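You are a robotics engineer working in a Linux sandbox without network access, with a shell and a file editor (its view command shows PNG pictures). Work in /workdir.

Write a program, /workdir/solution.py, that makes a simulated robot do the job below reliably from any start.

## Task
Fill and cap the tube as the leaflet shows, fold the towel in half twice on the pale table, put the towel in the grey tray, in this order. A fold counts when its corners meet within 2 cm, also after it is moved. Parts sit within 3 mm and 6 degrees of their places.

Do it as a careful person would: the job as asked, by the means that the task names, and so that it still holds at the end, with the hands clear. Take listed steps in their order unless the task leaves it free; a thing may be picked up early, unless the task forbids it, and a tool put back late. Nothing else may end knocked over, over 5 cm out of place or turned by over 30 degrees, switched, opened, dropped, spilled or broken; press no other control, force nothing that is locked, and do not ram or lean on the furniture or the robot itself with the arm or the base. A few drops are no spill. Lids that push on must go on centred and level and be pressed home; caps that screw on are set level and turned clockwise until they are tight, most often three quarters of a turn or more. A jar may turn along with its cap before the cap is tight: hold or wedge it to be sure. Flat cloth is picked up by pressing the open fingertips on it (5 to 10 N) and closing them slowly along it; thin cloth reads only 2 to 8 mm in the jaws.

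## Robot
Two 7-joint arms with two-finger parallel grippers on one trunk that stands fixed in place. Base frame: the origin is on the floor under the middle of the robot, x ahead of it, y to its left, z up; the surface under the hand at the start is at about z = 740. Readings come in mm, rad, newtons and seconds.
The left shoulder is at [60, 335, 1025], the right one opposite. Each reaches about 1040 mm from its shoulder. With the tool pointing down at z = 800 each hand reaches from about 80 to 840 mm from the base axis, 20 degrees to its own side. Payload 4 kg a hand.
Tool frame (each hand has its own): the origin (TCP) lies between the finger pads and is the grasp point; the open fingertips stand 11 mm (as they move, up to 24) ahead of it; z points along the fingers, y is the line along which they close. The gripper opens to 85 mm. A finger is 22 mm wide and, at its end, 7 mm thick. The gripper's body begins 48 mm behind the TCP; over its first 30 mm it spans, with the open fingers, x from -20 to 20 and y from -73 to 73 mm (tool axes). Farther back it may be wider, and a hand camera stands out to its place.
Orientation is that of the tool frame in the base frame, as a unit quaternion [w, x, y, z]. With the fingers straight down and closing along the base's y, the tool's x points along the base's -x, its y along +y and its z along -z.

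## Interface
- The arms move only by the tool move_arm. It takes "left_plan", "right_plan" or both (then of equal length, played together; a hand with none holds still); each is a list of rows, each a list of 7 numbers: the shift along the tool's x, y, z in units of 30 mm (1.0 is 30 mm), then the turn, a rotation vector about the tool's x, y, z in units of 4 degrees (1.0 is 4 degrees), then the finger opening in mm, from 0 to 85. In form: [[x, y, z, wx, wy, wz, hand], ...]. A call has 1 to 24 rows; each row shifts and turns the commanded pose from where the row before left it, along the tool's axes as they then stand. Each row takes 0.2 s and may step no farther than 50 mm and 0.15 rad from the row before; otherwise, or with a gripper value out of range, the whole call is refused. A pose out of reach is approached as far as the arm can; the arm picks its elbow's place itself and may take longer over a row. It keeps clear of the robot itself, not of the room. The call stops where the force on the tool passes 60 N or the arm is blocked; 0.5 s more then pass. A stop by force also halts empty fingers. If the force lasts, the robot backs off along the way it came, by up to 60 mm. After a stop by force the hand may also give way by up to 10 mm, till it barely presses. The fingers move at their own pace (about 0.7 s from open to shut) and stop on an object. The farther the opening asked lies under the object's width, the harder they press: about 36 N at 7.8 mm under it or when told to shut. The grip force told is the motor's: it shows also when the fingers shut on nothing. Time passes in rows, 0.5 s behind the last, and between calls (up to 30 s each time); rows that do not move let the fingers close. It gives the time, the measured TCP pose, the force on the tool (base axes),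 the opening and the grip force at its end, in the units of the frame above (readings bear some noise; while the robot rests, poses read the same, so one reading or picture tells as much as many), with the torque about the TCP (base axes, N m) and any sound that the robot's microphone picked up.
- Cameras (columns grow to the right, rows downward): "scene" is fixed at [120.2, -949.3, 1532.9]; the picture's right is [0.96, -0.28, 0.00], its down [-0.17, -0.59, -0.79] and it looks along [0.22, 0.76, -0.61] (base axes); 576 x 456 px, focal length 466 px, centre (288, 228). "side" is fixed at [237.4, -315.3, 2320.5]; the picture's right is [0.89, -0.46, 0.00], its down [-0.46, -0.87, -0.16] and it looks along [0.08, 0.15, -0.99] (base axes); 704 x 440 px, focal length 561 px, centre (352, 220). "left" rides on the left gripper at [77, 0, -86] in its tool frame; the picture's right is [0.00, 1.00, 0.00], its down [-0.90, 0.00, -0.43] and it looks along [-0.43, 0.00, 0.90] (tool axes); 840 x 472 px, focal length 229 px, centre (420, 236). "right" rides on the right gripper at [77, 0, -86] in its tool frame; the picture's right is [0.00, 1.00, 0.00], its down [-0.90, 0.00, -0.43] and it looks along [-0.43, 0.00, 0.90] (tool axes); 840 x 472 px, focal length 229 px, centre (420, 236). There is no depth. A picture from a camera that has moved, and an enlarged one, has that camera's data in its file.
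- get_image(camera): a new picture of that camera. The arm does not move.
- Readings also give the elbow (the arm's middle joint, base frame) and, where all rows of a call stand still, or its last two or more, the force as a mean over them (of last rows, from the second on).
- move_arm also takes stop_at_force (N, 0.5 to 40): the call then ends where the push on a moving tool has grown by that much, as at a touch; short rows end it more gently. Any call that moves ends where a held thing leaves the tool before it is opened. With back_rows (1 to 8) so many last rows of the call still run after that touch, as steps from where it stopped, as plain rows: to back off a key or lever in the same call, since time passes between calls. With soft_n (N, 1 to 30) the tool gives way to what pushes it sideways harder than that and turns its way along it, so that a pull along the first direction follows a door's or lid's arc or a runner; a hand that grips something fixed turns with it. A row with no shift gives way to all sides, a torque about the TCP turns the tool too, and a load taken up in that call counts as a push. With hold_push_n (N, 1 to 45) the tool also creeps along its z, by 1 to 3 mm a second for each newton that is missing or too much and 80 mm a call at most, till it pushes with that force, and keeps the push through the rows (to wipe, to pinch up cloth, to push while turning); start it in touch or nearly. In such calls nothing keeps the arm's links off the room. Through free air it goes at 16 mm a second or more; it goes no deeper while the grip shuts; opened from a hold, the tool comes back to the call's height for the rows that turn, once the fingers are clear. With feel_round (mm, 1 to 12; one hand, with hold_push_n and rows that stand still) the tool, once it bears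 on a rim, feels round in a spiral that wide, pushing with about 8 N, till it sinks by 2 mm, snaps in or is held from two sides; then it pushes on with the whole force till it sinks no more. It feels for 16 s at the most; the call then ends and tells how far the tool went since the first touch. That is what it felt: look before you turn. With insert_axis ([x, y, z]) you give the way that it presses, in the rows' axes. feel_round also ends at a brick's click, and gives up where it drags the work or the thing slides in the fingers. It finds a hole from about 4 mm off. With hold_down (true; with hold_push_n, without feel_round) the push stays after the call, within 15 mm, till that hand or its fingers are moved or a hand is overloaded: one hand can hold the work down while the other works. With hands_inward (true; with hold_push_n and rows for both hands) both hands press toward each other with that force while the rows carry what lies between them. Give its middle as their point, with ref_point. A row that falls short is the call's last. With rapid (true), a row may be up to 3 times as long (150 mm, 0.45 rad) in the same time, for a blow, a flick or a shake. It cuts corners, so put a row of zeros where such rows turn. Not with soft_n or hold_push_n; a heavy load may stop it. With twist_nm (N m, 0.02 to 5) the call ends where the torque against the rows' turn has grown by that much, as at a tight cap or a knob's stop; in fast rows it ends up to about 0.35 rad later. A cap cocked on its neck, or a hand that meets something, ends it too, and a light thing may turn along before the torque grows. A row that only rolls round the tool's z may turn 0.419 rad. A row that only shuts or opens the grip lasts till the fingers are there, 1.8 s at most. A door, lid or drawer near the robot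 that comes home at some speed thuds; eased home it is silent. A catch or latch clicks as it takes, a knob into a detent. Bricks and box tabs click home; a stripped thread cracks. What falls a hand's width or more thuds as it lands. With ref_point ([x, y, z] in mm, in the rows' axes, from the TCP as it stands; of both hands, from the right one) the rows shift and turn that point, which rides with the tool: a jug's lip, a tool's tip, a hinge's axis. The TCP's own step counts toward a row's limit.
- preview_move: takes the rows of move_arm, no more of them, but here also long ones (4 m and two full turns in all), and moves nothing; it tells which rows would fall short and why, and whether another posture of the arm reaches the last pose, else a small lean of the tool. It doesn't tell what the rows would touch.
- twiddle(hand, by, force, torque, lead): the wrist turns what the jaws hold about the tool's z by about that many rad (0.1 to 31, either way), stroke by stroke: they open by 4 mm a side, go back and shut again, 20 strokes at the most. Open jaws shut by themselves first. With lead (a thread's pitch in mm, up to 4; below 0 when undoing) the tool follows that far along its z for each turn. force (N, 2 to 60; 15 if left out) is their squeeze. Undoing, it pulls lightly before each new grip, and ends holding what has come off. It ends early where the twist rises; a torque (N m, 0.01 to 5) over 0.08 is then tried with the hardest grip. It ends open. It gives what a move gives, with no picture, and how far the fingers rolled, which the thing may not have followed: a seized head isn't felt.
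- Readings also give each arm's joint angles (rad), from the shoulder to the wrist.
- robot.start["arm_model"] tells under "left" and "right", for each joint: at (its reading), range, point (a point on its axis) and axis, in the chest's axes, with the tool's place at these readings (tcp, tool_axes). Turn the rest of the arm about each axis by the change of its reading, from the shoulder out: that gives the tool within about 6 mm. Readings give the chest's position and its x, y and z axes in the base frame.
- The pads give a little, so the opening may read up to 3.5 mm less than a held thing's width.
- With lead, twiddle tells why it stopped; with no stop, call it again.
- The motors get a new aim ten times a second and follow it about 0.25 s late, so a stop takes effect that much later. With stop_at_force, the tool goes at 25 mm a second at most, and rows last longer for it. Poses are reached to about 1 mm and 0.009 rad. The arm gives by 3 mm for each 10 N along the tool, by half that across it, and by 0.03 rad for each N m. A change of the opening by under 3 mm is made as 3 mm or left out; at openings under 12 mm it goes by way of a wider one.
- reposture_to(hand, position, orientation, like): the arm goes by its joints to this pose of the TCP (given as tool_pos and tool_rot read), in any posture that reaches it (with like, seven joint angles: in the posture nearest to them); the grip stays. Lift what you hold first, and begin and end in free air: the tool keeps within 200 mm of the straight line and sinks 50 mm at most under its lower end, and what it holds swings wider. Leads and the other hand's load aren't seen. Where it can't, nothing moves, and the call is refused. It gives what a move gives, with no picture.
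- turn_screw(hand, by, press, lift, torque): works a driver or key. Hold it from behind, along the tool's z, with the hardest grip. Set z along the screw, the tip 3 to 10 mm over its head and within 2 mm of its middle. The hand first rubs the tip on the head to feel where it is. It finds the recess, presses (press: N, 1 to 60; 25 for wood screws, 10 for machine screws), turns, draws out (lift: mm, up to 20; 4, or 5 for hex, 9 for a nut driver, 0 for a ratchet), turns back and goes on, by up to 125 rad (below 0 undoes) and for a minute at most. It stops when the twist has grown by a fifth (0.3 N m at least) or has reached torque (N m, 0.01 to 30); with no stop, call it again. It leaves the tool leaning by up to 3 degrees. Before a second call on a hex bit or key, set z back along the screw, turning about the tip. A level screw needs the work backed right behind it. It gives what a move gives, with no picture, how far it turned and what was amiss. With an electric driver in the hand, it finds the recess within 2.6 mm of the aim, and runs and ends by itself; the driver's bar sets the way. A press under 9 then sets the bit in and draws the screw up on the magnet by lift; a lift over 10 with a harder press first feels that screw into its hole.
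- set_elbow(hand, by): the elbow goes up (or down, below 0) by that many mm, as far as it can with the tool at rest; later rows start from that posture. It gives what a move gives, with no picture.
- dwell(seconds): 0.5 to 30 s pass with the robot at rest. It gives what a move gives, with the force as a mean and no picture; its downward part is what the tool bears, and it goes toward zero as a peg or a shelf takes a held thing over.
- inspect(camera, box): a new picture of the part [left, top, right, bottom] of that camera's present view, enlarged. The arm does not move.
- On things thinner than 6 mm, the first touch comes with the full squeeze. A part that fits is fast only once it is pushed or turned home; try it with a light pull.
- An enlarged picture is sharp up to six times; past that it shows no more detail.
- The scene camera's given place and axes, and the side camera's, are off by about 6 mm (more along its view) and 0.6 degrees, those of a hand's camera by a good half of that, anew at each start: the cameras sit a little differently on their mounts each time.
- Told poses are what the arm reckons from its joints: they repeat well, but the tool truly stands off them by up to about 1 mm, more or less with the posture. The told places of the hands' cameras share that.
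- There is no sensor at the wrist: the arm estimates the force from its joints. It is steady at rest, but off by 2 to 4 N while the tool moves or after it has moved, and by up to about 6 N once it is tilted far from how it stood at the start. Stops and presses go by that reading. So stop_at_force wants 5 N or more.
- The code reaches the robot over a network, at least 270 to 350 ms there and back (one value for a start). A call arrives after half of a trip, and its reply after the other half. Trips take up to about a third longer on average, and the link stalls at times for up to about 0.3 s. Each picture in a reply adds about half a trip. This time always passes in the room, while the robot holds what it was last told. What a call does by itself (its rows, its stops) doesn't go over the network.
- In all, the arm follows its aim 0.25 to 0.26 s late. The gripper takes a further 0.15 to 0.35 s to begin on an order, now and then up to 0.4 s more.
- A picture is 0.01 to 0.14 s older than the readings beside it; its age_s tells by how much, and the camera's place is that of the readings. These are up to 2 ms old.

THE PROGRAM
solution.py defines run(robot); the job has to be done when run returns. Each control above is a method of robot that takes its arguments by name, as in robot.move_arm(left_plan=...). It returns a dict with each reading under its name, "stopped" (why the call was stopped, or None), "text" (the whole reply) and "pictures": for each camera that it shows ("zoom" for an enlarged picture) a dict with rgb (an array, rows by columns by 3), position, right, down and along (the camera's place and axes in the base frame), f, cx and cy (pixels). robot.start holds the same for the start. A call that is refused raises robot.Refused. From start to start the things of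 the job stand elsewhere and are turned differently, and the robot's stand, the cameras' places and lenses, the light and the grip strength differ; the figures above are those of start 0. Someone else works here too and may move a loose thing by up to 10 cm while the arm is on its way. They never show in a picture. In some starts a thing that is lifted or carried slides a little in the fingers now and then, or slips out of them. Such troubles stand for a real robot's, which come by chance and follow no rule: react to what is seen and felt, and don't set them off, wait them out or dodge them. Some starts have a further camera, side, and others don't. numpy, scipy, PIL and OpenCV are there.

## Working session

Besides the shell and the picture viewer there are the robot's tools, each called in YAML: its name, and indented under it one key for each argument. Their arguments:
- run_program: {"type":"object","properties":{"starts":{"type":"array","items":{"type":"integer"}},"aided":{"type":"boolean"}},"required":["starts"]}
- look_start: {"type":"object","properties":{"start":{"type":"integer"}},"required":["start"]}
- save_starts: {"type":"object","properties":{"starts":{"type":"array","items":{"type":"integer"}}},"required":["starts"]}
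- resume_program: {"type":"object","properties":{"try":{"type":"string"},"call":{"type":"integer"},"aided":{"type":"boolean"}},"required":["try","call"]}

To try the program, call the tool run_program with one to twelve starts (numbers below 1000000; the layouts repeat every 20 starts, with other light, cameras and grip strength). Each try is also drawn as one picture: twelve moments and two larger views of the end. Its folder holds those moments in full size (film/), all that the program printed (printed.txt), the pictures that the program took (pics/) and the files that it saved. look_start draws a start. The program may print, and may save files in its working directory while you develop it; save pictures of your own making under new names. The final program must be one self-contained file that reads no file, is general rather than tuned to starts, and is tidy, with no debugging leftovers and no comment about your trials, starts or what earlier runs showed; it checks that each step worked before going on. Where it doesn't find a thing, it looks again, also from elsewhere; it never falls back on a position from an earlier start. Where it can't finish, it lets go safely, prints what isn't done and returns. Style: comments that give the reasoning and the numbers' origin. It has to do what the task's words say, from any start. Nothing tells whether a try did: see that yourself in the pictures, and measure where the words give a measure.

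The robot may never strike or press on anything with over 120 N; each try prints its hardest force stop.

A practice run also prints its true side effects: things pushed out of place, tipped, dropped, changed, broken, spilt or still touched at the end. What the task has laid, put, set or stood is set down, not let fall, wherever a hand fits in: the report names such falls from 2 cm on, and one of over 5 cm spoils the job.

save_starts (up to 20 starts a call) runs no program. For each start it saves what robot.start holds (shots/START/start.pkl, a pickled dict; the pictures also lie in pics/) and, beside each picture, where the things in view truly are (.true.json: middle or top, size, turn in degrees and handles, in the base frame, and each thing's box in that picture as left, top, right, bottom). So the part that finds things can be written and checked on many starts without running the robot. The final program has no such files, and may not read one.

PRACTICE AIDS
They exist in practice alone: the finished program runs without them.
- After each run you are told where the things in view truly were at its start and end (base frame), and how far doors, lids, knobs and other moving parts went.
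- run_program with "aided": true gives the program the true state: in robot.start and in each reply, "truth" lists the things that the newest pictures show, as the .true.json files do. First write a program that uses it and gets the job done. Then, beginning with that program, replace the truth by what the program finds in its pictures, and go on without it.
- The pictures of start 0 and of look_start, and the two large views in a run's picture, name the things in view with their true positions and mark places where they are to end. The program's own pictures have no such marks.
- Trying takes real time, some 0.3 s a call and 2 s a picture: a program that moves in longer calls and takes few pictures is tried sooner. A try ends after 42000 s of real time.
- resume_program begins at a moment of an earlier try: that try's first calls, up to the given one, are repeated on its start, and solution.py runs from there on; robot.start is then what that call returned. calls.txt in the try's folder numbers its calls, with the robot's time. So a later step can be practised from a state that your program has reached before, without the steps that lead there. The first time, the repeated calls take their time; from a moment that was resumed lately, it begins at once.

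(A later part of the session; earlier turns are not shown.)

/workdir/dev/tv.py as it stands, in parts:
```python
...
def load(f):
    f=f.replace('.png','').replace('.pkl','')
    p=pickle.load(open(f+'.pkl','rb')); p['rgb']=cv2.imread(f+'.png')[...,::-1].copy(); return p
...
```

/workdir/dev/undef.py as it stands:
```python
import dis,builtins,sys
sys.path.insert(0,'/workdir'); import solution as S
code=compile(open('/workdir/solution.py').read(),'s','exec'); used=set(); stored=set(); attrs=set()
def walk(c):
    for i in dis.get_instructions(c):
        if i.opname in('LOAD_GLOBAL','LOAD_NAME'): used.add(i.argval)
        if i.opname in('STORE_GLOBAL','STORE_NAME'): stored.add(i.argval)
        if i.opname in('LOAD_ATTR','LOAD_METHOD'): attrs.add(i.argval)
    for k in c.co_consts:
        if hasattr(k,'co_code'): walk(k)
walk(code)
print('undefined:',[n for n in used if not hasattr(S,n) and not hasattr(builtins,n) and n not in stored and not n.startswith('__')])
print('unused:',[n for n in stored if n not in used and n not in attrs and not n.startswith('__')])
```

```bash
cd /workdir; sed -n 1,320p src/g_towel.py
```

```text
# ---------------------------------------------------------------- folding the towel

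LONG, SHORT = 452.0, 276.0  # the towel's sides
PACKET = 222.0, 137.0  # its sides when it is folded twice
LAYER = 5.0  # how much higher each layer of cloth lies
LEFT, AHEAD = np.array([0.0, 1.0]), np.array([1.0, 0.0])
INSET = 15.0  # from the side edge to the middle of a finger that pinches a corner
BITE = 35.0  # how much cloth a pinch draws up between the pads
ONE_LAYER = 5.1  # the most that a pinch of one layer reads
THIN = 3.45  # under that, the hem is not bent double between the pads, and may slip out
PARKED = (400, 260, 1070)  # the left hand waits over the board
MEET = 19.0  # corners are to meet within 20 mm, and are measured to about 1 mm
TIME_LIMIT, ONE_ROUND = 2400, 450  # seconds for the whole job, and for spreading and folding once


class Amiss(Failed):
    """The towel does not lie or hang as the next step needs it."""


def tips_at(xy, height, yaw, lean=(0, 0)):
    """The pose that has the shut fingertips, where the cloth leaves them, so high over the table."""
    pose = Pose(at(xy, TABLE + height), yaw, lean)
    return pose.but(by=-finger_reach(4) * pose.axes[:, 2])


def eased(hand, xy, height, yaw):
    """The same, leaning ahead or back where the arm would be cramped or overstretched."""
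    poses = [tips_at(xy, height, yaw, (lean, 0)) for lean in range(-24, 25, 6)]
    return min(poses, key=lambda pose: strain(hand, pose) + length(pose.lean) / 30)


def nearest_yaw(yaw, near):
    return yaw + 180 * round((near - yaw) / 180)


class TowelJob:
    def __init__(self, arms, board, tube):
        self.arms, self.board, self.tube = arms, board, tube
        self.tray = self.leaflet = None
        # The far left corner of the room for folding. The hand is 146 mm wide, and the tube's cap 82.
        self.far, self.left = None, min(board.corners[:, 1].min() - 15, tube.foot[1] - 125, 130)
        self.limit = None  # how far out the towel may lie, for the leaflet's sake
        self.doubled = False  # whether its layers lie edge on edge, so that a tip holds several corners
        self.lead = None  # where a corner was left lying
        self.gap = None  # between the corners, as last measured

    # -- looking

    def hover(self, hand, spot, z, yaw):
        """Takes a hand over a spot and looks."""
        here = self.arms.pose(hand)
        self.go({hand: [here.but(z=max(here.p[2], min(z, 960))), Pose(at(spot, z), yaw)]})
        self.arms.raise_elbow(hand)
        return self.arms.look(hand)

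    def locate_tray(self, yaw):
        for spot in ([self.tray.centre] if self.tray else []) + [(430, -470), (430, -370), (430, -570)]:
            view = self.hover("right", spot, 1070, yaw)
            tray = find_tray(view)
            if tray and length(tray.centre - spot) > 60:
                view = self.hover("right", tray.centre, 1070, yaw)
                tray = find_tray(view)
            if tray:
                self.tray = tray
                return view
        raise Failed("the tray was not found")

    def survey(self):
        """Finds the tray, and by it how the right camera sits, then the room for folding."""
        self.park_left(90)
        sightings = [(self.locate_tray(yaw), np.c_[self.tray.corners, [TRAY_RIM] * 4]) for yaw in (-20, -200, -110)]
        self.arms.mount["right"] = camera_mount(sightings)
        self.tray = find_tray(sightings[-1][0]) or self.tray
        note('mount', self.arms.mount["right"], self.tray.centre, self.tray.half, heading(self.tray.axes[0]))
        for spot in ((470, -160), (540, -130), (400, -200)):
            view = self.hover("right", spot, 1080, -90)
            self.leaflet = rising_line(view, view.blue, 530, 800, 0.04)
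            if self.leaflet:
                break
        else:
            raise Failed("the leaflet behind the towel was not found")
        foot, normal = self.leaflet
        self.limit = min(585, *((foot @ normal - y * normal[1]) / normal[0] - 50 for y in (self.left, self.left - 280)))
        self.far = min(555, self.limit)  # the left hand has to reach the folded towel's right edge
        note('lane', self.far, self.left, foot, normal)

    def overlook(self, z, next_yaw):
        """The towel's outline from above, with the left hand out of the way."""
        self.park_left(next_yaw)
        for spot in ((self.far - 110, self.left - 170), self.tray.centre, (380, self.left - 30)):
            outline = Outline(self.hover("right", spot, 1060, -90), z)
            if outline.area > 4000:  # a sixth of the folded towel
                middle = outline.points.mean(axis=0)
                if middle[1] < spot[1] - 150:  # there the fingers hide it
                    outline = Outline(self.hover("right", (spot[0], middle[1]), 1060, -90), z)
                return outline
        raise Failed("the towel was not found")

    def clearance(self, pose):
        """Between the hand, its fingers open, and the leaflet, tube, tray's rim and board."""
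        points = pose.to_base(HAND_SHAPE)
        z = points[:, 2]
        foot, normal = self.leaflet
        return min(0.85 * ((foot - points[:, :2]) @ normal + 0.6 * (z - TABLE)).min(),  # it leans back by 31 degrees
                   np.maximum(np.linalg.norm(points[:, :2] - self.tube.foot[:2], axis=1) - Cap.RADIUS, z - 960).min() - 10,
                   np.maximum(abs(self.tray.distance(points) + 4) - 8, z - TRAY_RIM).min(),
                   np.maximum(self.board.distance(points), z - BOARD - 4).min() + 10)

    # -- moving

    def go(self, ways, step=45.0):
        if not self.arms.move(ways, step):
            note('@SHORT', self.arms.now["stopped"])
            raise Amiss(self.arms.now["stopped"] or "a pose was out of reach")

    def both(self, way, step=45.0):
        """Takes the hands through a list of pairs of poses."""
        self.go(dict(zip(HANDS, map(list, zip(*way)))), step)

    def span(self):
        return length(np.subtract(*(self.arms.pose(hand).to_base([0, 0, finger_reach(4)]) for hand in HANDS)))

    def rest(self):
        """Lets what hangs from the hands stop swinging."""
        self.arms.now = self.arms.robot.dwell(seconds=1.5)

    def park_left(self, yaw):
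        """The arms part first, then the left hand rises over the tube."""
        left, right = (self.arms.pose(hand) for hand in HANDS)
        if length(left.p - PARKED) > 20:
            out = left.but(p=(left.p[0], max(left.p[1], self.left - 30)), z=max(left.p[2], 880), lean=(0, 0))
            self.go({"left": [out, out.but(z=max(left.p[2], 1040)), Pose(PARKED, yaw)],
                     "right": right.but(p=(right.p[0], min(right.p[1], self.left - 220)), z=max(right.p[2], 880))})
            self.arms.raise_elbow("left")

    def reach_over(self, grips, opening):
        """The hands come to stand over their grips. The left one passes over the tube and comes
        down before the right arm reaches across."""
        overs = {hand: grip.but(z=860) for hand, grip in grips.items()}
        turns = sorted(overs.items())
        if self.arms.pose("left").p[1] > self.left + 30 and len(overs) == 2:
            turns.insert(0, ("right", overs["right"].but(p=np.minimum(overs["right"].p[:2], (self.far, self.left - 200)))))
        for hand, over in turns:
            self.arms.opening[hand] = opening
            here = self.arms.pose(hand)
            way = [here.but(z=max(here.p[2], 860))]
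            if here.p[1] > self.left + 30:
                way.append(over.but(p=(over.p[0], max(over.p[1], self.left - 20)), z=max(here.p[2] - 30, 860)))
            self.go({hand: [*way, over]})

    def pinch(self, grips, opening, layers=1, push=6, least=1.2):
        """Presses the open fingertips on the cloth, closes them slowly along it and lifts a
        little. True if each hand then holds more than `least` mm of cloth."""
        touch = finger_reach(opening) - finger_reach(4) + 3 * layers + 1
        self.arms.opening.update({hand: opening for hand in grips})
        self.go({hand: grip.but(by=(0, 0, touch + 25)) for hand, grip in grips.items()}, 30)
        self.arms.move({hand: grip.but(by=(0, 0, touch)) for hand, grip in grips.items()}, 13, stop_at_force=15)
        steps = [*np.arange(opening, 11, -12), 0]
        for _ in range(3):  # the call may end before the fingers are shut
            self.arms.fingers(list(grips), steps, hold_push_n=push)
            widest = max(grips, key=self.arms.width)
            if self.arms.width(widest) < 13 or self.arms.now[widest + "_gripper_force"] > 15:
                break
            steps = [step for step in steps if step < self.arms.width(widest) - 3]
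        for hand in grips:  # cloth gives way under a first squeeze, which may then stay at 10 N
            for _ in range(3):
                if self.arms.now[hand + "_gripper_force"] > 22 or self.arms.width(hand) < 1.2:
                    break
                self.arms.fingers([hand], [self.arms.width(hand) + 4, 0])
        note('@pinched', *grips)
        self.arms.move({hand: self.arms.pose(hand).but(by=(0, 0, 35)) for hand in grips}, 20)
        if layers > 1: note('@lifted', *grips)
        return all(self.arms.width(hand) > least for hand in grips)

    def let_go(self, hands, opening=40):
        self.arms.fingers(hands, [opening])
        self.go({hand: self.arms.pose(hand).but(by=(0, 0, 80)) for hand in hands}, 25)

    def put_back(self, hands, opening=60):
        """Lowers what these hands still hold to the table, lets go and rises."""
        holding = [hand for hand in hands if self.arms.opening[hand] == 0 and self.arms.width(hand) > 1.2]
        if holding:
            self.arms.move({hand: self.arms.pose(hand).but(z=TABLE + 50) for hand in holding}, 25, stop_at_force=15)
        self.arms.fingers(hands, [opening])
        self.arms.move({hand: self.arms.pose(hand).but(z=max(self.arms.pose(hand).p[2], 880)) for hand in hands})

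    # -- taking hold

    def tip_grip(self, tip, near_yaw):
        """The right hand's fingers come down on either side of a tip and gather it between them.
        On a doubled towel they both stand on the top layer instead, and close along a hem: across
        the weave the cloth would shear and not rise."""
        if self.doubled:
            spots = [(tip.p + 45 * along + 25 * side * left_of(along), heading(along) + 90, 0) for along, side in zip(tip.edges, (1, -1))]
        else:
            spots = [(tip.p + depth * tip.inward, heading(tip.inward) + askew, (abs(askew) + depth) / 10)
                     for depth in (25, 35, 45) for askew in (0, -15, 15, -30, 30)]
        grips = [(tips_at(spot, 0, yaw), cost + abs(yaw - near_yaw) / 90)
                 for spot, way, cost in spots for yaw in way + 180 * np.arange(-3, 3) if -290 <= yaw <= -5]
        able = [(pose, cost + strain("right", pose) + max(0, 25 - self.clearance(pose)) / 5) for pose, cost in grips
                if self.clearance(pose) > 6 and strain("right", pose) < 3]
        return min(able, key=lambda pair: pair[1], default=[None])[0]

    def take_tip(self, outline):
        """The right hand takes the tip that is most likely to be a corner. Returns the wrist's
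        yaw against the way in which the cloth leaves the tip."""
        if self.lead is None:  # a corner juts out farthest from a heap
            tips = sorted(outline.tips, key=lambda tip: -length(tip.p - outline.points.mean(axis=0)))
        else:
            tips = sorted(outline.tips, key=lambda tip: length(tip.p - self.lead) - 60 * tip.clean)
        self.lead = None
        for tip in [tip for tip in tips if self.tip_grip(tip, -70)][:3]:
            grip = self.tip_grip(tip, -70)
            opening, push = (34 if self.doubled else 70), 6
            for left_over in (3, 2, 1, 0):
                self.reach_over({"right": grip}, opening)
                expected, tip = tip, Outline(self.arms.look("right"), CLOTH + 4, tip.p).tip_near(tip.p, 40)
                grip = tip and self.tip_grip(tip, grip.yaw)
                note('tip', tip, opening)
                if not grip:
                    break
                if length(tip.p - expected.p) > 20:
                    continue
                # The wider the fingers start and the harder they push, the more layers they draw up.
                if not self.pinch({"right": grip}, opening, push=push):
                    opening, push = min(opening + 11, 70), min(push + 2, 10)
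                elif self.doubled and left_over and self.arms.width("right") > ONE_LAYER + 0.5:
                    self.put_back(["right"], opening)
                    opening, push = max(opening - 6, 22), max(push - 1, 4)
                else:
                    return grip.yaw - heading(tip.inward)
        # With no tip free, any place will do to get the towel out into the open.
        grip = tips_at(outline.points.mean(axis=0), 0, -90)
        if self.clearance(grip) > 6:
            self.reach_over({"right": grip}, 70)
            if self.pinch({"right": grip}, 70):
                return 0
        raise Amiss("the towel could not be taken up")

    @staticmethod
    def hem_grip(hand, tip, edge, near_yaw, bite=BITE):
        """Next to a corner, one finger stands 10 mm outside the given edge, the other on the
        cloth. Far from its shoulder the hand leans along the edge."""
        along = tip.edges[edge]
        point = tip.p + INSET * along + (bite - 22.5) * left_of(along) * (-1 if edge else 1)
        grips = [tips_at(point, 0, nearest_yaw(heading(along), near_yaw), lean * along) for lean in (0, 6, 12, 18)]
        return min(grips, key=lambda grip: strain(hand, grip) + length(grip.lean) / 12)

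    def take_corners(self, corners):
        """corners gives each hand a tip, the edge to pinch it by and about the wrist's yaw. True
        if the hands then hold corners: a fold may look like one, but reads thicker in the jaws."""
        thin = THIN if len(corners) == 2 else 1.2  # only folding needs the firmer hold
        for bite, least in ((BITE, thin), (BITE + 5, thin), (BITE + 9, 1.2)):
            self.reach_over({hand: self.hem_grip(hand, *corner) for hand, corner in corners.items()}, 45)
            for hand, (tip, edge, yaw) in corners.items():
                seen = Outline(self.arms.look(hand), CLOTH, tip.p).tip_near(tip.p, 40)
                note('@corner', hand, seen)
                if seen is None or abs(seen.angle - 90) > 30:
                    return False
                corners[hand] = seen, edge, yaw
            grips = {hand: self.hem_grip(hand, *corner, bite) for hand, corner in corners.items()}
            if min(map(self.clearance, grips.values())) < 3:
                return False
            self.pinch(grips, 45)
            if max(map(self.arms.width, grips)) > ONE_LAYER:
                break
            corners = {hand: corner for hand, corner in corners.items() if self.arms.width(hand) < least}
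            if not corners:
                return True
            self.put_back(list(corners), 45)
        return False

    # -- spreading

    def lay_tail(self, yaw):
        """Hangs the towel from the right hand and lays its lower half out as a tail to the left.
        Returns the outline."""
        x, y = self.far - 150, self.left - 50
        self.park_left(150)
        here = self.arms.pose("right")
        self.go({"right": [here.but(z=max(here.p[2], 950)), Pose([x, y - 60, 1290], yaw, (20, 15)), Pose([x, y, 1310], yaw, (20, 20))]}, 35)
        self.rest()
        self.go({"right": [Pose([x, y - 90, 1260], yaw, (15, 12)), Pose([x, y - 380, 1020], yaw)]}, 35)
        return Outline(self.hover("left", (x, y - 70), 1030, 150))

    def take_side_corner(self, outline):
        """A corner beside the tail with one edge leading to the right hand is the end of the long
        hem. The left hand takes it. Returns which way along x the cloth lay from it, 0 if it
        proved to be a fold, and None if there was no such corner."""
        right = self.arms.pose("right")
        ends = [(length(right.p[:2] - tip.p), angle_between(tip.edges[edge], right.p[:2] - tip.p), tip, edge)
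                for tip in outline.tips for edge in (0, 1) if tip.clean and tip.p[1] > right.p[1] + 70]
        note('@tail', right.yaw, *[f for e in ends if e[1] < 60 for f in (e[2], 'd%d a%d e%d' % (e[0], e[1], e[3]))])
        for distance, askew, tip, edge in sorted(ends, key=lambda end: abs(end[0] - 220) + 2 * abs(end[2].angle - 90) + end[1] / 9):
            grip = self.hem_grip("left", tip, edge, 90)
            if 130 < distance < 266 and askew < 28 and strain("left", grip) < 2 and self.clearance(grip) > 6:
                self.go({"right": right.but(by=(0, -60, -45))}, 25)  # makes room without a pull on the hem
                if self.take_corners({"left": (tip, edge, 90)}):
                    return -1 if edge else 1
                self.put_back(["left"])
                return 0
        return None

    def stretch_hem(self, side):
        """Lifts the long hem between the hands and draws it out. Returns their distance, or None
        if that is not the hem's."""
        left, right = (self.arms.pose(hand) for hand in HANDS)
        x, y = self.far - 150, self.left - 40
        # First the rest of the towel is lifted off the hem, and its wing turned toward the left.
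        yaw = np.clip(right.yaw - 90 * side, -290, -10)
        self.both([(left.but(by=(-15, 25, 70)), eased("right", (x + 50 * side, left.p[1] - 210), 360, (right.yaw + yaw) / 2)),
                   (eased("left", (x, y), 340, 90), eased("right", (x, y - 330), 340, yaw))], 35)
        note('@lifted', *HANDS)
        self.arms.move({"right": eased("right", (x, y - 450), 340, yaw)}, 10, stop_at_force=6)
        span = self.span()
        note('@taut', span, self.arms.now['right_force'])
        return span - 15 if span < 435 else None
```

```bash
cd /workdir; sed -n 320,620p src/g_towel.py
```

```text
    def lay_sheet(self, side, span):
        """Lays the towel out by its long hem so that it trails on the side where it lay when the
        left hand took it; the other way that corner would roll over. The short hem hangs straight
        under the left hand. True if it has landed flat, and then the hands have let go."""
        free, yaw = SHORT - BITE + 5, self.arms.pose("right").yaw
        landing = np.array([self.limit - SHORT / 2 - 5 + side * SHORT / 2, self.left - 40])

        def poses(along, height):  # the right hand is over the tray
            spot = landing - side * along * AHEAD
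            return eased("left", spot, height, 90), eased("right", spot - span * LEFT, max(height, 65), yaw)

        if span:
            self.both([poses(80, 340), poses(-25, free + 25)], 30)
            self.rest()
            note('@hanging')
            self.both([poses(0, free), poses(60, free - 18), poses(free - 75, 110)], 25)
            corner = Outline(self.arms.look("left"), CLOTH, landing).tip_near(landing + INSET * LEFT, 60)
            note('@sheet', side, landing, corner)
            if corner and corner.clean:
                self.both([poses(free - 15, 45), poses(free + 10, 24)], 20)
                self.let_go(HANDS, 50)
                return True
        span = 330
        self.both([poses(free - 100, 130)], 30)
        self.put_back(["left"])
        return False

    @staticmethod
    def short_hem(outline):
        """What take_corners needs for the short hem at the towel's left end, or None. A pleat in it
        does no harm, as the hands will draw it out."""
        ends = [tip for tip in outline.tips if abs(tip.angle - 90) < 30 and tip.inward[1] < 0]
        for far in ends:
            for near in ends:
                along = unit(near.p - far.p)
                if SHORT - 70 < far.p[0] - near.p[0] < SHORT + 15 and min(along @ far.edges[0], -along @ near.edges[1]) > 0.75:
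                    return {"left": (near, 1, 180), "right": (far, 0, -180)}
        return None

    def lay_out(self, twist):
        """From a tip in the right hand to a sheet on the table. Failing that, the towel is put
        down so that its lowest point, which has to be a corner, can be taken next."""
        x = self.far - 150
        # The hems land on top of the tail if the cloth leaves the fingers about the way they
        # travel. A turn to either side brings out one neighbouring corner or the other.
        yaws = [yaw for yaw in (np.array([-70, -28, -110, 20, -152, 110]) + twist) % 360 - 360 if -295 < yaw < -15]
        for yaw in [*yaws, yaws[0]]:
            outline = self.lay_tail(yaw)
            end = outline.points[np.argmax(outline.points[:, 1])]
            self.doubled = end[1] - self.arms.pose("right").p[1] < 160  # from a single corner it would be 250
            note('tailend', end, end[1] - self.arms.pose("right").p[1])
            if self.doubled:
                self.lead = np.array([x, self.left - 400])
                self.park_left(150)
                self.go({"right": [tips_at(self.lead, 440, yaw), tips_at((x, self.left - 110), 200, yaw), tips_at((x + 50, self.left - 100), 45, yaw)]}, 30)
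                return
            side = self.take_side_corner(outline)
            if side and self.lay_sheet(side, self.stretch_hem(side)):
                self.lead = np.array([x, self.left + 60])
                return
            tip = outline.tip_near(end, 30)
            if yaw in yaws[2:] and side is None and tip and tip.clean:
                break
        self.lead = end
        self.park_left(150)
        self.go({"right": [tips_at((x + 30, self.left - 330), 180, yaw), tips_at((x + 90, self.left - 330), 45, yaw)]}, 30)

    def spread(self):
        """From any heap to both hands on the corners of a short hem."""
        hem = None
        while self.arms.now["time_s"] < TIME_LIMIT:
            try:
                outline = self.overlook(CLOTH + 4, 170)
                note('@heap', self.doubled, self.lead, *outline.tips)
                hem = not hem and not self.doubled and self.short_hem(outline)  # one that failed is not tried again
                if not hem:
                    self.lay_out(self.take_tip(outline))
                elif self.take_corners(hem):
                    return
            except (Amiss, ValueError) as trouble:  # the latter from a picture with nothing to measure
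                print(f"Spreading the towel anew: {trouble}.")
                note('@amiss', trouble)
            self.put_back(HANDS)
        raise Failed("the time ran out")

    # -- folding

    def lower_hem(self, middle, across):
        """The middle and direction of a hem that lies about there, or None unless it lies flat."""
        tips = []
        for hand, side in zip(HANDS, (1, -1)):
            spot = middle + side * SHORT / 2 * across
            tips.append(Outline(self.arms.look(hand), CLOTH, spot).tip_near(spot, 70))
        note('@landed', *tips)
        if not all(tip and tip.clean for tip in tips) or abs(length(tips[0].p - tips[1].p) - SHORT) > 12:
            return None
        return (tips[0].p + tips[1].p) / 2, unit(tips[0].p - tips[1].p)

    def first_fold(self):
        """Lifts the held hem till the towel hangs free, lays half of it out from the lower hem
        on, away from the robot, and brings the held hem back onto that."""
        half, free, span = LONG / 2, LONG - BITE + 5, max(self.span(), 240)  # free is what hangs from the fingertips
        aim = np.array([self.far - half - 5, self.left - 150]), LEFT

        def poses(hem, back, height, lean=0, shift=0):
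            middle, across = hem
            return [tips_at(middle - back * left_of(across) + (side * span / 2 + shift) * across, height,
                            heading(across) % 360 + turned, lean * AHEAD) for side, turned in ((1, 0), (-1, -360))]

        # The hands swing round to stand side by side while the towel comes off the table.
        left, right = (self.arms.pose(hand).p[:2] for hand in HANDS)
        start, way = (left + right) / 2, heading(left - right) % 360
        self.both([poses((start + share * (aim[0] + 80 * AHEAD - start), toward(way + share * (90 - way))), 0, 120 + 260 * share)
                   for share in np.linspace(0, 1, 6)], 30)
        for _ in range(2):
            self.both([poses(aim, 80, 380), poses(aim, -30, free + 16, -6)], 25)
            self.rest()
            note('@hanging')
            # A hem that comes straight down tucks itself under. So it glides in, and is dragged a little.
            self.both([poses(aim, 0, free, -6), poses(aim, 60, free - 18, -6), poses(aim, half + 30, half - 28)], 22)
            hem = self.lower_hem(*aim)
            if hem:
                break
        else:
            self.both([poses(aim, 110, 150)], 25)  # away from the leaflet
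            raise Amiss("the lower hem did not land flat")
        # Cloth hangs straight down, so it is laid on a slope of 45 degrees. How high that way
        # runs decides where the fold forms; after that a pull only slides the whole towel.
        # In the second fold the inner layers will stand out by about 17 mm in all, and a shift
        # of 9 mm now shares that between the two sides.
        shift = 9
        self.both([poses(hem, half - 8, half - 31, 0, shift / 4), poses(hem, 93, 73, 0, 0.8 * shift)], 15)
        hem = self.lower_hem(*hem) or hem
        self.both([poses(hem, 57, 35, 0, shift), poses(hem, 35, 17, 0, shift)], 15)
        note('@down')
        # The pinched hem is bent back on itself and may stay so. Half open, the fingers brush it flat.
        self.doubled = True
        self.arms.fingers(HANDS, [30])
        note('@opened')
        self.both([poses(hem, 10, 17, -6, shift), poses(hem, -18, 17, -8, shift)], 10)
        self.let_go(HANDS, 45)
        note('@FOLD1')
        self.check_corners(hem[0] - SHORT / 2 * hem[1], (-left_of(hem[1]), hem[1]), CLOTH, 6, -270)

    def check_corners(self, spot, ways, lowest, stack, yaw):
        """Measures the corners that lie on one another at a spot, the lowest at that height and
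        the top one so much above it. Their hems show to a camera a little outside them."""
        inward = np.sum(ways, axis=0)
        view = self.hover("right", spot - 25 * inward + CAMERA[0] * toward(yaw), 860, yaw)
        close = self.arms.enlarge("right", view, [at(spot, lowest), at(spot + 45 * inward, lowest + stack)], 24)
        corners = stacked_corners(close, spot, ways, lowest + stack, lowest + stack / 4)
        self.gap, self.lead = max(length(a - b) for a in corners for b in corners), spot
        note('@gap', self.gap, *corners)
        if self.gap > MEET and self.arms.now["time_s"] < TIME_LIMIT - ONE_ROUND:
            raise Amiss(f"the corners lie {self.gap:.0f} mm apart")

    def folded(self, outline, size):
        """The corners of an outline that is a smooth rectangle of this size; otherwise the fold has failed."""
        rough = outline.corners
        self.lead = rough[1]  # there the hems end, should it have to be undone
        corners = [outline.corner_at(rough[i], unit(rough[i - 1] - rough[i]), unit(rough[i - 3] - rough[i])) for i in range(4)]
        if any(corner is None for corner in corners):
            raise Amiss("the folded towel has no straight edges")
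        sides = np.linalg.norm(corners - np.roll(corners, -1, 0), axis=1)
        fill = outline.area / np.prod(2 * Box(outline.points).half)
        note('corners', *corners, 'sides', sides, 'box', 2 * Box(outline.points).half, 'fill', 100 * fill, 'creases', outline.creases(20))
        if abs(sides - [*size, *size]).max() > 17 or fill < 0.89 or outline.creases(20) > 450:
            raise Amiss("the towel does not lie folded edge on edge")
        return np.array(corners)

    def edge_seen(self, edge, inward):
        """The near and far end of an edge, each from the hand that is over it, or None."""
        ahead = unit(edge[1] - edge[0])
        inward = inward * left_of(ahead)
        outlines = [Outline(self.arms.look(hand), CLOTH + 3, spot) for hand, spot in zip(HANDS, edge)]
        seen = [outline.corner_at(spot, side * ahead, inward) for outline, spot, side in zip(outlines, edge, (1, -1))]
        note('@edge', *seen)
        if any(corner is None for corner in seen):
            return None
        # At the near end two corners make a step in the outline, and the edge is taken between them.
        step = outlines[0].points[np.linalg.norm(outlines[0].points - seen[0], axis=1) < 35]
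        corners = [step[np.argmin(step @ way)] for way in (ahead + inward / 3, inward + ahead / 3)]
        seen[0] = seen[0] + ((np.mean(corners, axis=0) - seen[0]) @ inward) * inward
        note('step', seen[0])
        return np.array(seen)

    def second_fold(self):
        """Takes both ends of the right edge over to the left one."""
        opening, bite, inset = 58, 48, INSET + 3
        free, half = SHORT - bite + 3, SHORT / 2 - 11  # the bend takes up 22 mm

        def poses(edge, back, height, lean=0):
            ahead, span = unit(edge[1] - edge[0]), length(held[1] - held[0]) - 2 * inset - 3
            return [tips_at(edge[0] + along * ahead - back * left_of(ahead), height, heading(ahead) + turned, lean * left_of(ahead))
                    for along, turned in ((inset, 0), (inset + span, -180))]

        for _ in range(3):
            corners = self.folded(self.overlook(CLOTH + 2, 30), (225, 281))
            held, lying = corners[[2, 3]], corners[[1, 0]]  # near, far
            # The lean puts one finger on the table and the other on two layers.
            self.reach_over(dict(zip(HANDS, poses(held, opening / 2 - bite, 0, 6))), opening)
            held = self.edge_seen(held, 1)
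            if held is not None and self.pinch(dict(zip(HANDS, poses(held, opening / 2 - bite, 0, 6))), opening, 2, 8, least=3.6):
                break
            self.put_back(HANDS)
        else:
            raise Amiss("both layers of the edge could not be taken")
        self.both([poses(held, -48, 45), poses(held, half - free + 5, free - half + 3)], 15)
        # When they are let go, the outer layer springs 37 mm ahead and the inner one 46. The way
        # ends with a slight pull, which draws the outer layer tight round the inner one.
        for way in (((half + 5, free - half), (98, 70)), ((71, 42), (41, 32))):
            seen = self.edge_seen(lying, -1)
            lying = lying if seen is None else seen
            self.both([poses(lying, *point) for point in way], 15)
        note('@down')
        self.let_go(HANDS, 70)
        note('@FOLD2')

    def check_packet(self, outline, lowest):
        """The corners of the towel when it lies folded twice; otherwise a fold has failed."""
        corners = self.folded(outline, PACKET)
        along = unit(corners[0] - corners[1])
        self.check_corners(corners[1], (along, -left_of(along)), lowest, 21, -45)
        return corners

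    def take_packet(self, aside):
        """Takes all four layers by the end with the corners, which keeps those together, and lifts
        the packet till it hangs. Returns how far it hangs down."""
        opening, bite = 84, 66
        for _ in range(3):
            corners = self.check_packet(self.overlook(CLOTH + 3 * LAYER, 180), CLOTH)
            end, other = corners[[1, 2]].mean(axis=0), corners[[0, 3]].mean(axis=0)
            inward, free = unit(other - end), length(other - end) - bite + 10
            # The lean keeps the outer finger on the table, where it gets under the lowest layer.
            grip = tips_at(end + (bite - opening / 2) * inward + aside * left_of(inward), 0, heading(inward) - 90, 13 * inward)
            self.reach_over({"right": grip}, opening)
            seen = Outline(self.arms.look("right"), CLOTH + 2 * LAYER, end).corner_at(corners[1], inward, -left_of(inward))
            note('@seen', seen)
            if seen is not None and length(seen - corners[1]) < 15 and self.pinch({"right": grip}, opening, 4, 10, least=9):
                self.go({"right": [tips_at(end + 110 * inward, 100, grip.yaw), tips_at(end + 150 * inward, free + 60, grip.yaw)]}, 22)
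                return free
            self.put_back(["right"], 75)
        raise Amiss("not all layers of the folded towel could be taken")

    def put_in_tray(self):
        """Lays the packet along the tray, toward the robot."""
        grip_aside, floor = 15, 4
        free = self.take_packet(grip_aside)

        def pose(along, height, lean=0, aside=grip_aside):  # along the tray from where the lower end is to lie
            ahead = self.tray.axes[0]
            return tips_at(self.tray.centre + (PACKET[0] / 2 - 5 - along) * ahead + aside * left_of(ahead), floor + height,
                           heading(ahead) - 90, lean * ahead)

        self.go({"right": pose(110, free + 90)}, 22)
        note('@hanging')
        self.tray = find_tray(self.arms.look("right")) or self.tray
        note('tray', self.tray.centre, self.tray.half, heading(self.tray.axes[0]))
        self.go({"right": [pose(20, free + 60), pose(-35, free + 32)]}, 25)
        self.rest()
        self.go({"right": [pose(-30, free), pose(25, free - 20), pose(free - 30, 55), pose(free, 16, 6)]}, 15)
        note('@down')
        self.arms.fingers(["right"], [25, 35, 45, 55])  # slowly, or the top layer would flip back
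        self.let_go(["right"], 75)
        note('@MOVED laid')
        # The pinch may leave a ridge in the top layer. The fingertips brush it out toward the hem.
        self.arms.opening["right"] = 20
        self.go({"right": [pose(along, height, aside=35) for along, height in ((115, 70), (115, 26), (212, 26), (212, 100))]}, 16)
        self.arms.opening["right"] = 85
        note('@TRAY')
        if DEV: self.stash = pose
        view = self.hover("right", self.tray.centre, 1000, -90)
        self.tray = find_tray(view) or self.tray
        corners = self.check_packet(Outline(view, CLOTH + floor + 3 * LAYER), CLOTH + floor)
        note('inside', self.tray.distance(corners))
        if self.tray.distance(corners).max() > -8:  # the rim is 8 mm wide
            raise Amiss("the towel does not lie inside the tray")
        self.go({"right": self.arms.pose("right").but(by=(40, 0, 140))})

    def run(self):
        """A fold that has gone wrong can't be put right where it lies, so the towel is spread anew."""
        self.survey()
        while True:
            self.spread()
            self.lead = None
            try:
                self.first_fold()
                self.second_fold()
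                self.put_in_tray()
                return
            except (Amiss, ValueError) as trouble:
                print(f"Folding the towel anew: {trouble}.")
                note('@AMISS', trouble)
                self.put_back(HANDS)
```

```bash
cd /workdir; cat src/f_cloth.py; cat dev/x43.py; cat dev/lg.sh dev/build.sh
```

```text
# ---------------------------------------------------------------- the towel in pictures

WORK_LOW, WORK_HIGH = np.array([100, -760]), np.array([800, 330])  # where the towel is looked for
CLOTH = TABLE + 3  # the middle of one layer


def left_of(v):
    return np.array([-v[1], v[0]])


class Outline:
    """The towel's outline on the level z, anticlockwise, a point to each millimetre. Where the
    towel shows in pieces, it is the largest one, or the largest near a given spot."""

    def __init__(self, view, z=CLOTH, spot=None):
        # Seen at a glancing angle the cloth greys. Against wood (-0.4) it still shows then.
        plan = self.plan = view.plan(view.teal, z, WORK_LOW, WORK_HIGH, 0)
        by_wood = (ndimage.maximum_filter(plan, 21) > 0.4) & (ndimage.minimum_filter(plan, 21) < -0.2)
        teal = plan > np.where(by_wood, 0.15, 0.3)
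        teal = cv2.morphologyEx(np.uint8(teal), cv2.MORPH_CLOSE, np.ones((5, 5)))
        contours = cv2.findContours(teal, cv2.RETR_EXTERNAL, cv2.CHAIN_APPROX_NONE)[0]
        if spot is not None:
            contours = [c for c in contours if cv2.pointPolygonTest(c, (spot - WORK_LOW)[::-1], True) > -50]
        points = max(contours, key=cv2.contourArea, default=np.zeros((3, 1, 2)))[:, 0, ::-1] + WORK_LOW
        self.area = cv2.contourArea(np.float32(points), True)
        if self.area < 0:
            points, self.area = points[::-1], -self.area
        points = ndimage.gaussian_filter1d(np.float64(points), 1.5, axis=0, mode="wrap")
        points = np.vstack([points, points[:1]])
        run = np.r_[0, np.cumsum(np.linalg.norm(np.diff(points, axis=0), axis=1))]
        self.points = np.column_stack([np.interp(np.arange(run[-1] + 0.01), run, c) for c in points.T])

    def angles(self, reach):
        """The inner angle at each point, between the points `reach` mm before and behind it."""
        a, b = (np.roll(self.points, shift, 0) - self.points for shift in (-reach, reach))
        return np.degrees(np.arctan2(a[:, 0] * b[:, 1] - a[:, 1] * b[:, 0], (a * b).sum(1))) % 360

    @cached_property
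    def tips(self):
        if len(self.points) < 100:  # a speck, or nothing at all
            return []
        sharp = (self.angles(15) + self.angles(40)) / 2
        found = np.flatnonzero((sharp == ndimage.minimum_filter1d(sharp, 41, mode="wrap")) & (sharp < 135))
        return [Tip(np.roll(self.points, -i, 0)) for i in found]

    @cached_property
    def corners(self):
        """Of a towel that lies square: far left, near left, near right and far right."""
        axes = Box(self.points).axes
        axes = axes if abs(axes[0, 0]) > abs(axes[0, 1]) else np.array([axes[1] * np.sign(axes[1, 0]), axes[0] * np.sign(axes[0, 1])])
        return np.array([self.points[np.argmax(self.points @ (np.array(way) @ axes))] for way in ((1, 1), (-1, 1), (-1, -1), (1, -1))])

    def creases(self, depth):
        """How many mm2 of grey lines, which are hems or steep folds, lie deeper inside than this."""
        inside = cv2.fillPoly(np.zeros(self.plan.shape, np.uint8), [np.int32(self.points - WORK_LOW)[:, ::-1]], 1)
        lines = ndimage.black_tophat(ndimage.gaussian_filter(self.plan, 1), 15) > 0.12
        return int(np.sum(lines & (ndimage.distance_transform_edt(inside) > depth)))

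    def corner_at(self, spot, *ways):
        """Where the two edges meet that leave from about this spot in these ways, or None. The
        outline's own point would not do for layers that lie a little askew."""
        for _ in range(2):
            for way in ways:
                along, aside = ((self.points - spot) @ np.transpose([way, left_of(way)])).T
                edge = aside[(18 < along) & (along < 65) & (abs(aside) < 40)]
                if len(edge) < 25:
                    return None
                spot = spot + np.median(edge) * left_of(way)
        return spot

    def tip_near(self, spot, within=np.inf):
        near = [tip for tip in self.tips if length(tip.p - spot[:2]) < within]
        return min(near, key=lambda tip: length(tip.p - spot[:2]), default=None)


class Tip:
    """A point of the outline that juts out. edges are the ways in which the outline leaves it,
    the second one anticlockwise of the first, and runs tell how far it follows each of them."""

    def __init__(self, points):
        self.sides = points[:len(points) // 2], points[:len(points) // 2:-1]
        self.p, self.edges, self.runs, feet = points[0], [], [], []
        self.end = points[0]  # where the outline itself turns
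        for side in self.sides:
            near = side[8:60] if len(side) > 20 else side
            edge = np.linalg.svd(near - near.mean(axis=0))[2][0]
            self.edges.append(edge * np.sign(edge @ (near[-1] - self.p)))
            feet.append(near.mean(axis=0))
            astray = abs((side - feet[-1]) @ left_of(edge)) > 3 + 0.06 * np.arange(len(side))
            self.runs.append(int(np.argmax(np.r_[astray[8:], True])) + 8)
        self.angle = (heading(self.edges[1]) - heading(self.edges[0])) % 360
        self.inward = toward(heading(self.edges[0]) + self.angle / 2)
        # A corner that lies single and flat is square, and blur only rounds it a little.
        self.clean = 72 < self.angle < 112 and min(self.runs) > 55
        if self.clean:
            crossing = feet[0] + self.edges[0] * np.linalg.solve(np.transpose(self.edges), feet[1] - feet[0])[0]
            self.clean = length(crossing - self.p) < 9
            self.p = crossing if self.clean else self.p


def stacked_corners(view, spot, ways, top_z, low_z):
    """The corners that show in a close look at a stack of them: the top layer's, and the two
    that jut out farthest from the outline. ways lead from about there along the edges."""
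    # Each hem draws a thin line, which parts the top layer from the ones below. It is many
    # times as steep as the weave and the grain.
    slope = np.linalg.norm([ndimage.gaussian_gradient_magnitude(c, 1.2) for c in np.moveaxis(view.logs, -1, 0)], axis=0)
    cloth = ndimage.binary_opening(view.teal > 0.2, iterations=2)
    patch = ndimage.label(ndimage.binary_opening(cloth & (slope <= 3 * np.median(slope[cloth])), iterations=4))[0]
    pixels = np.argwhere(np.ones_like(cloth))[:, ::-1] + 0.5
    top, low = (view.on_level(pixels, z)[:, :2] for z in (top_z, low_z))
    inward = np.sum(ways, axis=0)
    well_inside = patch.ravel()[np.linalg.norm(top - spot - 42 * inward, axis=1) < 12]
    top = top[patch.ravel() == np.bincount(well_inside[well_inside > 0]).argmax()] - inward  # the line hides its last millimetre
    low = low[cloth.ravel() & (np.linalg.norm(low - spot, axis=1) < 45)]
    return np.array([top[np.argmin(top @ inward)], *(low[np.argmin(low @ (inward + 2 * way))] for way in ways)])


TRAY_HALF, TRAY_RIM = np.array([160.0, 105.0]), TABLE + 30


def find_tray(view):
    """The dark grey rectangle of the tray's rim, or None. The robot's stand is grey too and
    may adjoin it in the picture, so a rectangle of the right size is placed first."""
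    red, green, blue = np.moveaxis(view.plan(view.logs, TRAY_RIM, WORK_LOW, WORK_HIGH), -1, 0)
    teal = view.plan(view.teal, TRAY_RIM, WORK_LOW, WORK_HIGH) > 0.3
    wood = np.nanpercentile((blue - red)[160:600, 80:800], 25)  # over the table alone
    grey = np.float32((blue - red > wood + 0.25) & (blue - red < wood + 1.0) & (green > 3.2) & ~teal)
    cells = np.mgrid[-180:181:4, -180:181:4].transpose(1, 2, 0)
    best = 0, None, None
    for angle in range(-45, 46, 3):
        out = (abs(cells @ np.transpose([toward(angle), toward(angle + 90)])) - TRAY_HALF).max(axis=-1)
        inside, around = (-30 < out) & (out < 0), (0 < out) & (out < 16)
        score = cv2.filter2D(grey[::4, ::4], -1, np.float32(inside / inside.sum() - around / around.sum()),
                             borderType=cv2.BORDER_CONSTANT)
        best = max(best, (score.max(), 4 * np.array(np.unravel_index(score.argmax(), score.shape)), angle), key=lambda b: b[0])
    if best[0] < 0.6:
        return None
    cells = np.argwhere(ndimage.binary_opening(grey, iterations=2))
    out = (abs((cells - best[1]) @ np.transpose([toward(best[2]), toward(best[2] + 90)])) - TRAY_HALF).max(axis=-1)
    return Box(cells[out < 9] + WORK_LOW)


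def rising_line(view, channel, near, far, faint):
    """The straight line across the towel's place, between two values of x, beyond which a channel
    is higher than before it. Returns a point on it and its normal, or None if there is none."""
    low, high = np.array([near - 120, -260]), np.array([far + 120, 40])
    towel = ndimage.binary_dilation(view.plan(view.teal, TABLE, low, high) > 0.2, iterations=6)
    plan = np.where(towel, np.nan, view.plan(channel, TABLE, low, high))
    x, y = np.mgrid[near - 30:far + 30, low[1]:high[1]:3]
    best = 0.55, None
    for slope in np.arange(-0.5, 0.51, 0.02):
        rows = plan[np.int32(x + slope * (y + 110)) - low[0], y - low[1]]
        before, beyond = (np.mean([np.roll(rows, side * d, 0) for d in (2, 4, 6, 9)], axis=0) for side in (1, -1))
        step = (beyond - before)[30:-30] / faint
        # The cap lets a whole faint line beat a bold stretch; the rest finds the line's middle.
        score = np.nansum(np.clip(step, -1, 1) + np.clip(step, 0, 4) / 20, axis=1) / np.maximum(np.isfinite(step).sum(axis=1), 50)
        if score.max() > best[0]:
            best = score.max(), (np.array([near + score.argmax(), -110.0]), unit([1, -slope]))
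    return best[1]
def extra(j):
    pose=j.stash; j.stash=None
    j.arms.opening["right"]=20
    j.go({"right":[pose(115,100,aside=0),pose(115,45,aside=0)]},25)
    j.arms.move({"right":[pose(115,21,aside=0),pose(205,21,aside=48),pose(205,100,aside=48)]},14)
    note('@MOVED diag')
def job(robot):
    LIMIT[0]=960
    f=TowelJob.put_in_tray
    def g(self):
        self.stash=None
        try: f(self)
        except Amiss:
            if self.stash: extra(self)
            raise
        note('@DONE',self.gap); extra(self)
        if REC.last['time_s']<660: raise Amiss('forced')
    TowelJob.put_in_tray=g
    real_run(robot)
#!/bin/bash
# usage: lg.sh run from-regex starts...
r=$1; p=$2; shift 2
for s in "$@"; do echo "== $s"; sed -n "/$p/,\$p" runs/${r}_start$s/log.txt | grep -vE "^#[0-9]+ t[0-9]+ (tube|count|dz|search|room)|^  File|^    [a-z~^]|^     |^Trace|force on the tool changed" | cut -c1-${W:-200}; done
#!/bin/bash
cd /workdir; { cat src/[a-g]_*.py; sed 's/^def run(robot)/def real_run(robot)/' src/h_run.py; cat src/zdev.py dev/$1.py; } > solution.py; python -c "import solution"
python /workdir/dev/undef.py
```

```bash
cd /workdir; cat > dev/joints.py <<'E'
import pickle,sys,numpy as np
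run,st,a,b=sys.argv[1],sys.argv[2],int(sys.argv[3]),int(sys.argv[4])
hs=sys.argv[5:] or ['left']
L=pickle.load(open(f'runs/{run}_start{st}/log.pkl','rb'))
sys.path.insert(0,'.')
from scipy.spatial.transform import Rotation
def yawof(q):
    w,x,y,z=q; R=Rotation.from_quat([x,y,z,w]).as_matrix(); return np.degrees(np.arctan2(-R[1,0],-R[0,0])), np.degrees(np.arccos(-R[2,2]))
for i,(n,kw,r) in enumerate(L,1):
    if a<=i<=b and 'time_s' in r and 'left_tool_pos' in r:
        o='#%d %s t%.0f'%(i,n[:6],r['time_s'])
        for h in hs:
            o+=' | %s p%s yaw%.0f/%.0f j%s e%s'%(h[0],np.round(r[h+'_tool_pos']).astype(int),*yawof(r[h+'_tool_rot']),np.round(r[h+'_joint angles'],2),np.round(r[h+'_elbow']).astype(int))
        ex=[l for l in r['text'].split('\n') if l and not l.startswith(('left_','right_','chest','time_s','left joints','right joints')) and 'force on the tool changed' not in l]
        print(o,' '.join(k[0] for k in kw if k.endswith('plan')),' / '.join(e[:230] for e in ex))
E
python - <<'E'
import pickle
s=pickle.load(open('/workdir/shots/0/start.pkl','rb'))
for h in ('left','right'):
    m=s['arm_model'][h]
    print(h, m if not isinstance(m,dict) else {k:(v if k!='joints' else [(j['range']) for j in v]) for k,v in m.items()})
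E
python dev/joints.py 043 102 385 418 left | cut -c1-330
```

```text
left {'at': [0.01222, 0.21852, -0.4845, 1.42768, 0.10629, 1.52088, 2.65081], 'range': [[-3.05433, 3.05433], [-2.19911, 2.19911], [-3.05433, 3.05433], [0.03491, 2.53073], [-3.05433, 3.05433], [-2.04204, 2.04204], [-3.05433, 3.05433]], 'point': [[60.0, 330.0, -128.4], [60.1, 335.4, 0.0], [105.7, 341.2, 205.4], [148.3, 335.0, 411.4], [328.8, 231.1, 401.5], [422.0, 180.9, 396.1], [422.2, 181.6, 228.7]], 'axis': [[0.0, 0.0, -1.0], [0.0122, 0.9999, 0.0], [0.2167, -0.0027, 0.9762], [0.4656, 0.8792, -0.101], [0.8802, -0.4719, -0.0506], [0.4727, 0.8812, 0.005], [0.0018, 0.0048, -1.0]], 'slides': [False, False, False, False, False, False, False], 'tcp': [422.5, 182.2, 86.6], 'tool_axes': [[-1.0, 0.0016, -0.0018], [0.0016, 1.0, 0.0048], [0.0018, 0.0048, -1.0]]}
right {'at': [-0.22951, 0.26581, -0.8224, 1.4001, 0.19373, 1.55823, 2.56441], 'range': [[-3.05433, 3.05433], [-2.19911, 2.19911], [-3.05433, 3.05433], [0.03491, 2.53073], [-3.05433, 3.05433], [-2.04204, 2.04204], [-3.05433, 3.05433]], 'point': [[60.0, -330.0, -128.4], [58.8, -335.2, 0.0], [111.1, -354.0, 203.0], [161.5, -361.3, 407.2], [332.8, -242.3, 405.9], [421.4, -184.3, 404.6], [421.4, -184.2, 237.1]], 'axis': [[0.0, 0.0, 1.0], [0.2275, 0.9738, 0.0], [-0.2558, 0.0597, -0.9649], [-0.5337, 0.8235, 0.1925], [-0.8378, -0.5459, 0.0122], [-0.5459, 0.8378, -0.0001], [-0.0004, -0.0001, 1.0]], 'slides': [False, False, False, False, False, False, False], 'tcp': [421.4, -184.2, 95.1], 'tool_axes': [[-1.0, -0.0003, -0.0004], [-0.0003, 1.0, 0.0001], [0.0004, 0.0001, -1.0]]}
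#385 move_a t738 | l p[306 -36 768] yaw-171/1 j[ 0.7   0.76 -0.42  1.87  0.52  0.6  -1.59] e[ 284  151 1332] l r 
#386 move_a t741 | l p[306 -36 768] yaw-171/1 j[ 0.7   0.76 -0.42  1.87  0.52  0.6  -1.59] e[ 284  151 1332] r 
#387 move_a t742 | l p[306 -36 768] yaw-171/1 j[ 0.7   0.76 -0.42  1.87  0.52  0.6  -1.59] e[ 284  151 1332] r 
#388 move_a t744 | l p[306 -34 802] yaw-171/0 j[ 0.66  0.7  -0.46  1.85  0.47  0.69 -1.55] e[ 274  170 1350] l r 
#389 move_a t745 | l p[306 -34 802] yaw-171/0 j[ 0.66  0.7  -0.46  1.85  0.47  0.69 -1.55] e[ 274  170 1350] r 
#390 move_a t747 | l p[306 -34 802] yaw-171/0 j[ 0.66  0.7  -0.46  1.85  0.47  0.69 -1.55] e[ 274  170 1350] r 
#391 move_a t748 | l p[306 -34 802] yaw-171/0 j[ 0.66  0.7  -0.46  1.85  0.47  0.69 -1.55] e[ 274  170 1350] r 
#392 move_a t750 | l p[306 -34 802] yaw-171/0 j[ 0.66  0.7  -0.46  1.85  0.47  0.69 -1.55] e[ 274  170 1350] r 
#394 move_a t752 | l p[306 -34 802] yaw-171/0 j[ 0.66  0.7  -0.46  1.85  0.47  0.69 -1.55] e[ 274  170 1350] r 
#395 move_a t754 | l p[306 -34 802] yaw-171/0 j[ 0.66  0.7  -0.46  1.85  0.47  0.69 -1.55] e[ 274  170 1350] r 
#396 move_a t757 | l p[306 -34 802] yaw-171/0 j[ 0.66  0.7  -0.46  1.85  0.47  0.69 -1.55] e[ 274  170 1350] r 
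#397 move_a t758 | l p[306 -34 802] yaw-171/0 j[ 0.66  0.7  -0.46  1.85  0.46  0.69 -1.55] e[ 274  170 1350] r 
#398 move_a t762 | l p[ 403    2 1142] yaw90/1 j[ 0.27  0.57 -1.04  1.01  0.49  1.79  0.45] e[ 277  279 1382] l r 
#399 move_a t765 | l p[ 294    3 1202] yaw90/6 j[ 0.31  0.45 -1.11  1.    0.32  1.93  0.31] e[ 231  284 1407] l r 
#400 dwell t767 | l p[ 294    3 1203] yaw90/6 j[ 0.31  0.45 -1.11  1.    0.32  1.93  0.31] e[ 231  284 1407]  
#401 move_a t771 | l p[576   2 961] yaw90/1 j[ 0.24  0.95 -0.92  0.9   0.69  1.55  0.65] e[ 391  257 1274] l r 
#404 move_a t777 | l p[418   3 835] yaw88/0 j[ 0.22  0.86 -0.9   1.65  0.77  1.03  0.22] e[ 369  269 1304] l r 
#407 move_a t780 | l p[360   6 782] yaw89/0 j[ 0.31  0.87 -0.82  1.85  0.86  0.83  0.02] e[ 365  240 1301] l r 
#408 move_a t782 | l p[360   6 782] yaw89/0 j[ 0.31  0.87 -0.82  1.84  0.86  0.83  0.02] e[ 365  240 1301] l r 
#409 move_a t784 | l p[309   7 781] yaw89/8 j[ 0.28  0.9  -0.9   1.87  0.77  0.85  0.04] e[ 377  248 1289] l r 
#410 move_a t785 | l p[309   7 781] yaw89/8 j[ 0.27  0.91 -0.9   1.87  0.76  0.86  0.06] e[ 380  250 1287] l r 
#411 move_a t787 | l p[309   7 861] yaw89/8 j[ 0.2   0.78 -1.02  1.8   0.61  1.03  0.14] e[ 348  279 1327] l r 
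#412 move_a t788 | l p[309   7 860] yaw89/8 j[ 0.2   0.78 -1.02  1.8   0.61  1.03  0.15] e[ 349  279 1327] r 
#415 move_a t794 | l p[ 392  241 1071] yaw34/1 j[-0.78  0.6  -1.72  1.66  0.6   1.58  1.58] e[ 217  501 1376] l r the left upper arm leant on something, up to 37 N / stops so far: 1 / stopped in row 14 (left hand): the arm was blocked (upper arm on something outside); the commanded pose is now the measured one
#416 move_a t796 | l p[ 392  241 1071] yaw34/1 j[-0.78  0.6  -1.72  1.66  0.6   1.58  1.58] e[ 217  501 1376] l r stops so far: 1
#417 move_a t797 | l p[ 392  241 1071] yaw34/1 j[-0.78  0.6  -1.72  1.66  0.6   1.58  1.58] e[ 217  501 1376] l r stops so far: 1
#418 move_a t802 | l p[ 400  260 1070] yaw170/0 j[-0.67  0.21 -1.05  1.66  0.18  1.38 -0.23] e[ 120  389 1437] l r stops so far: 1
```

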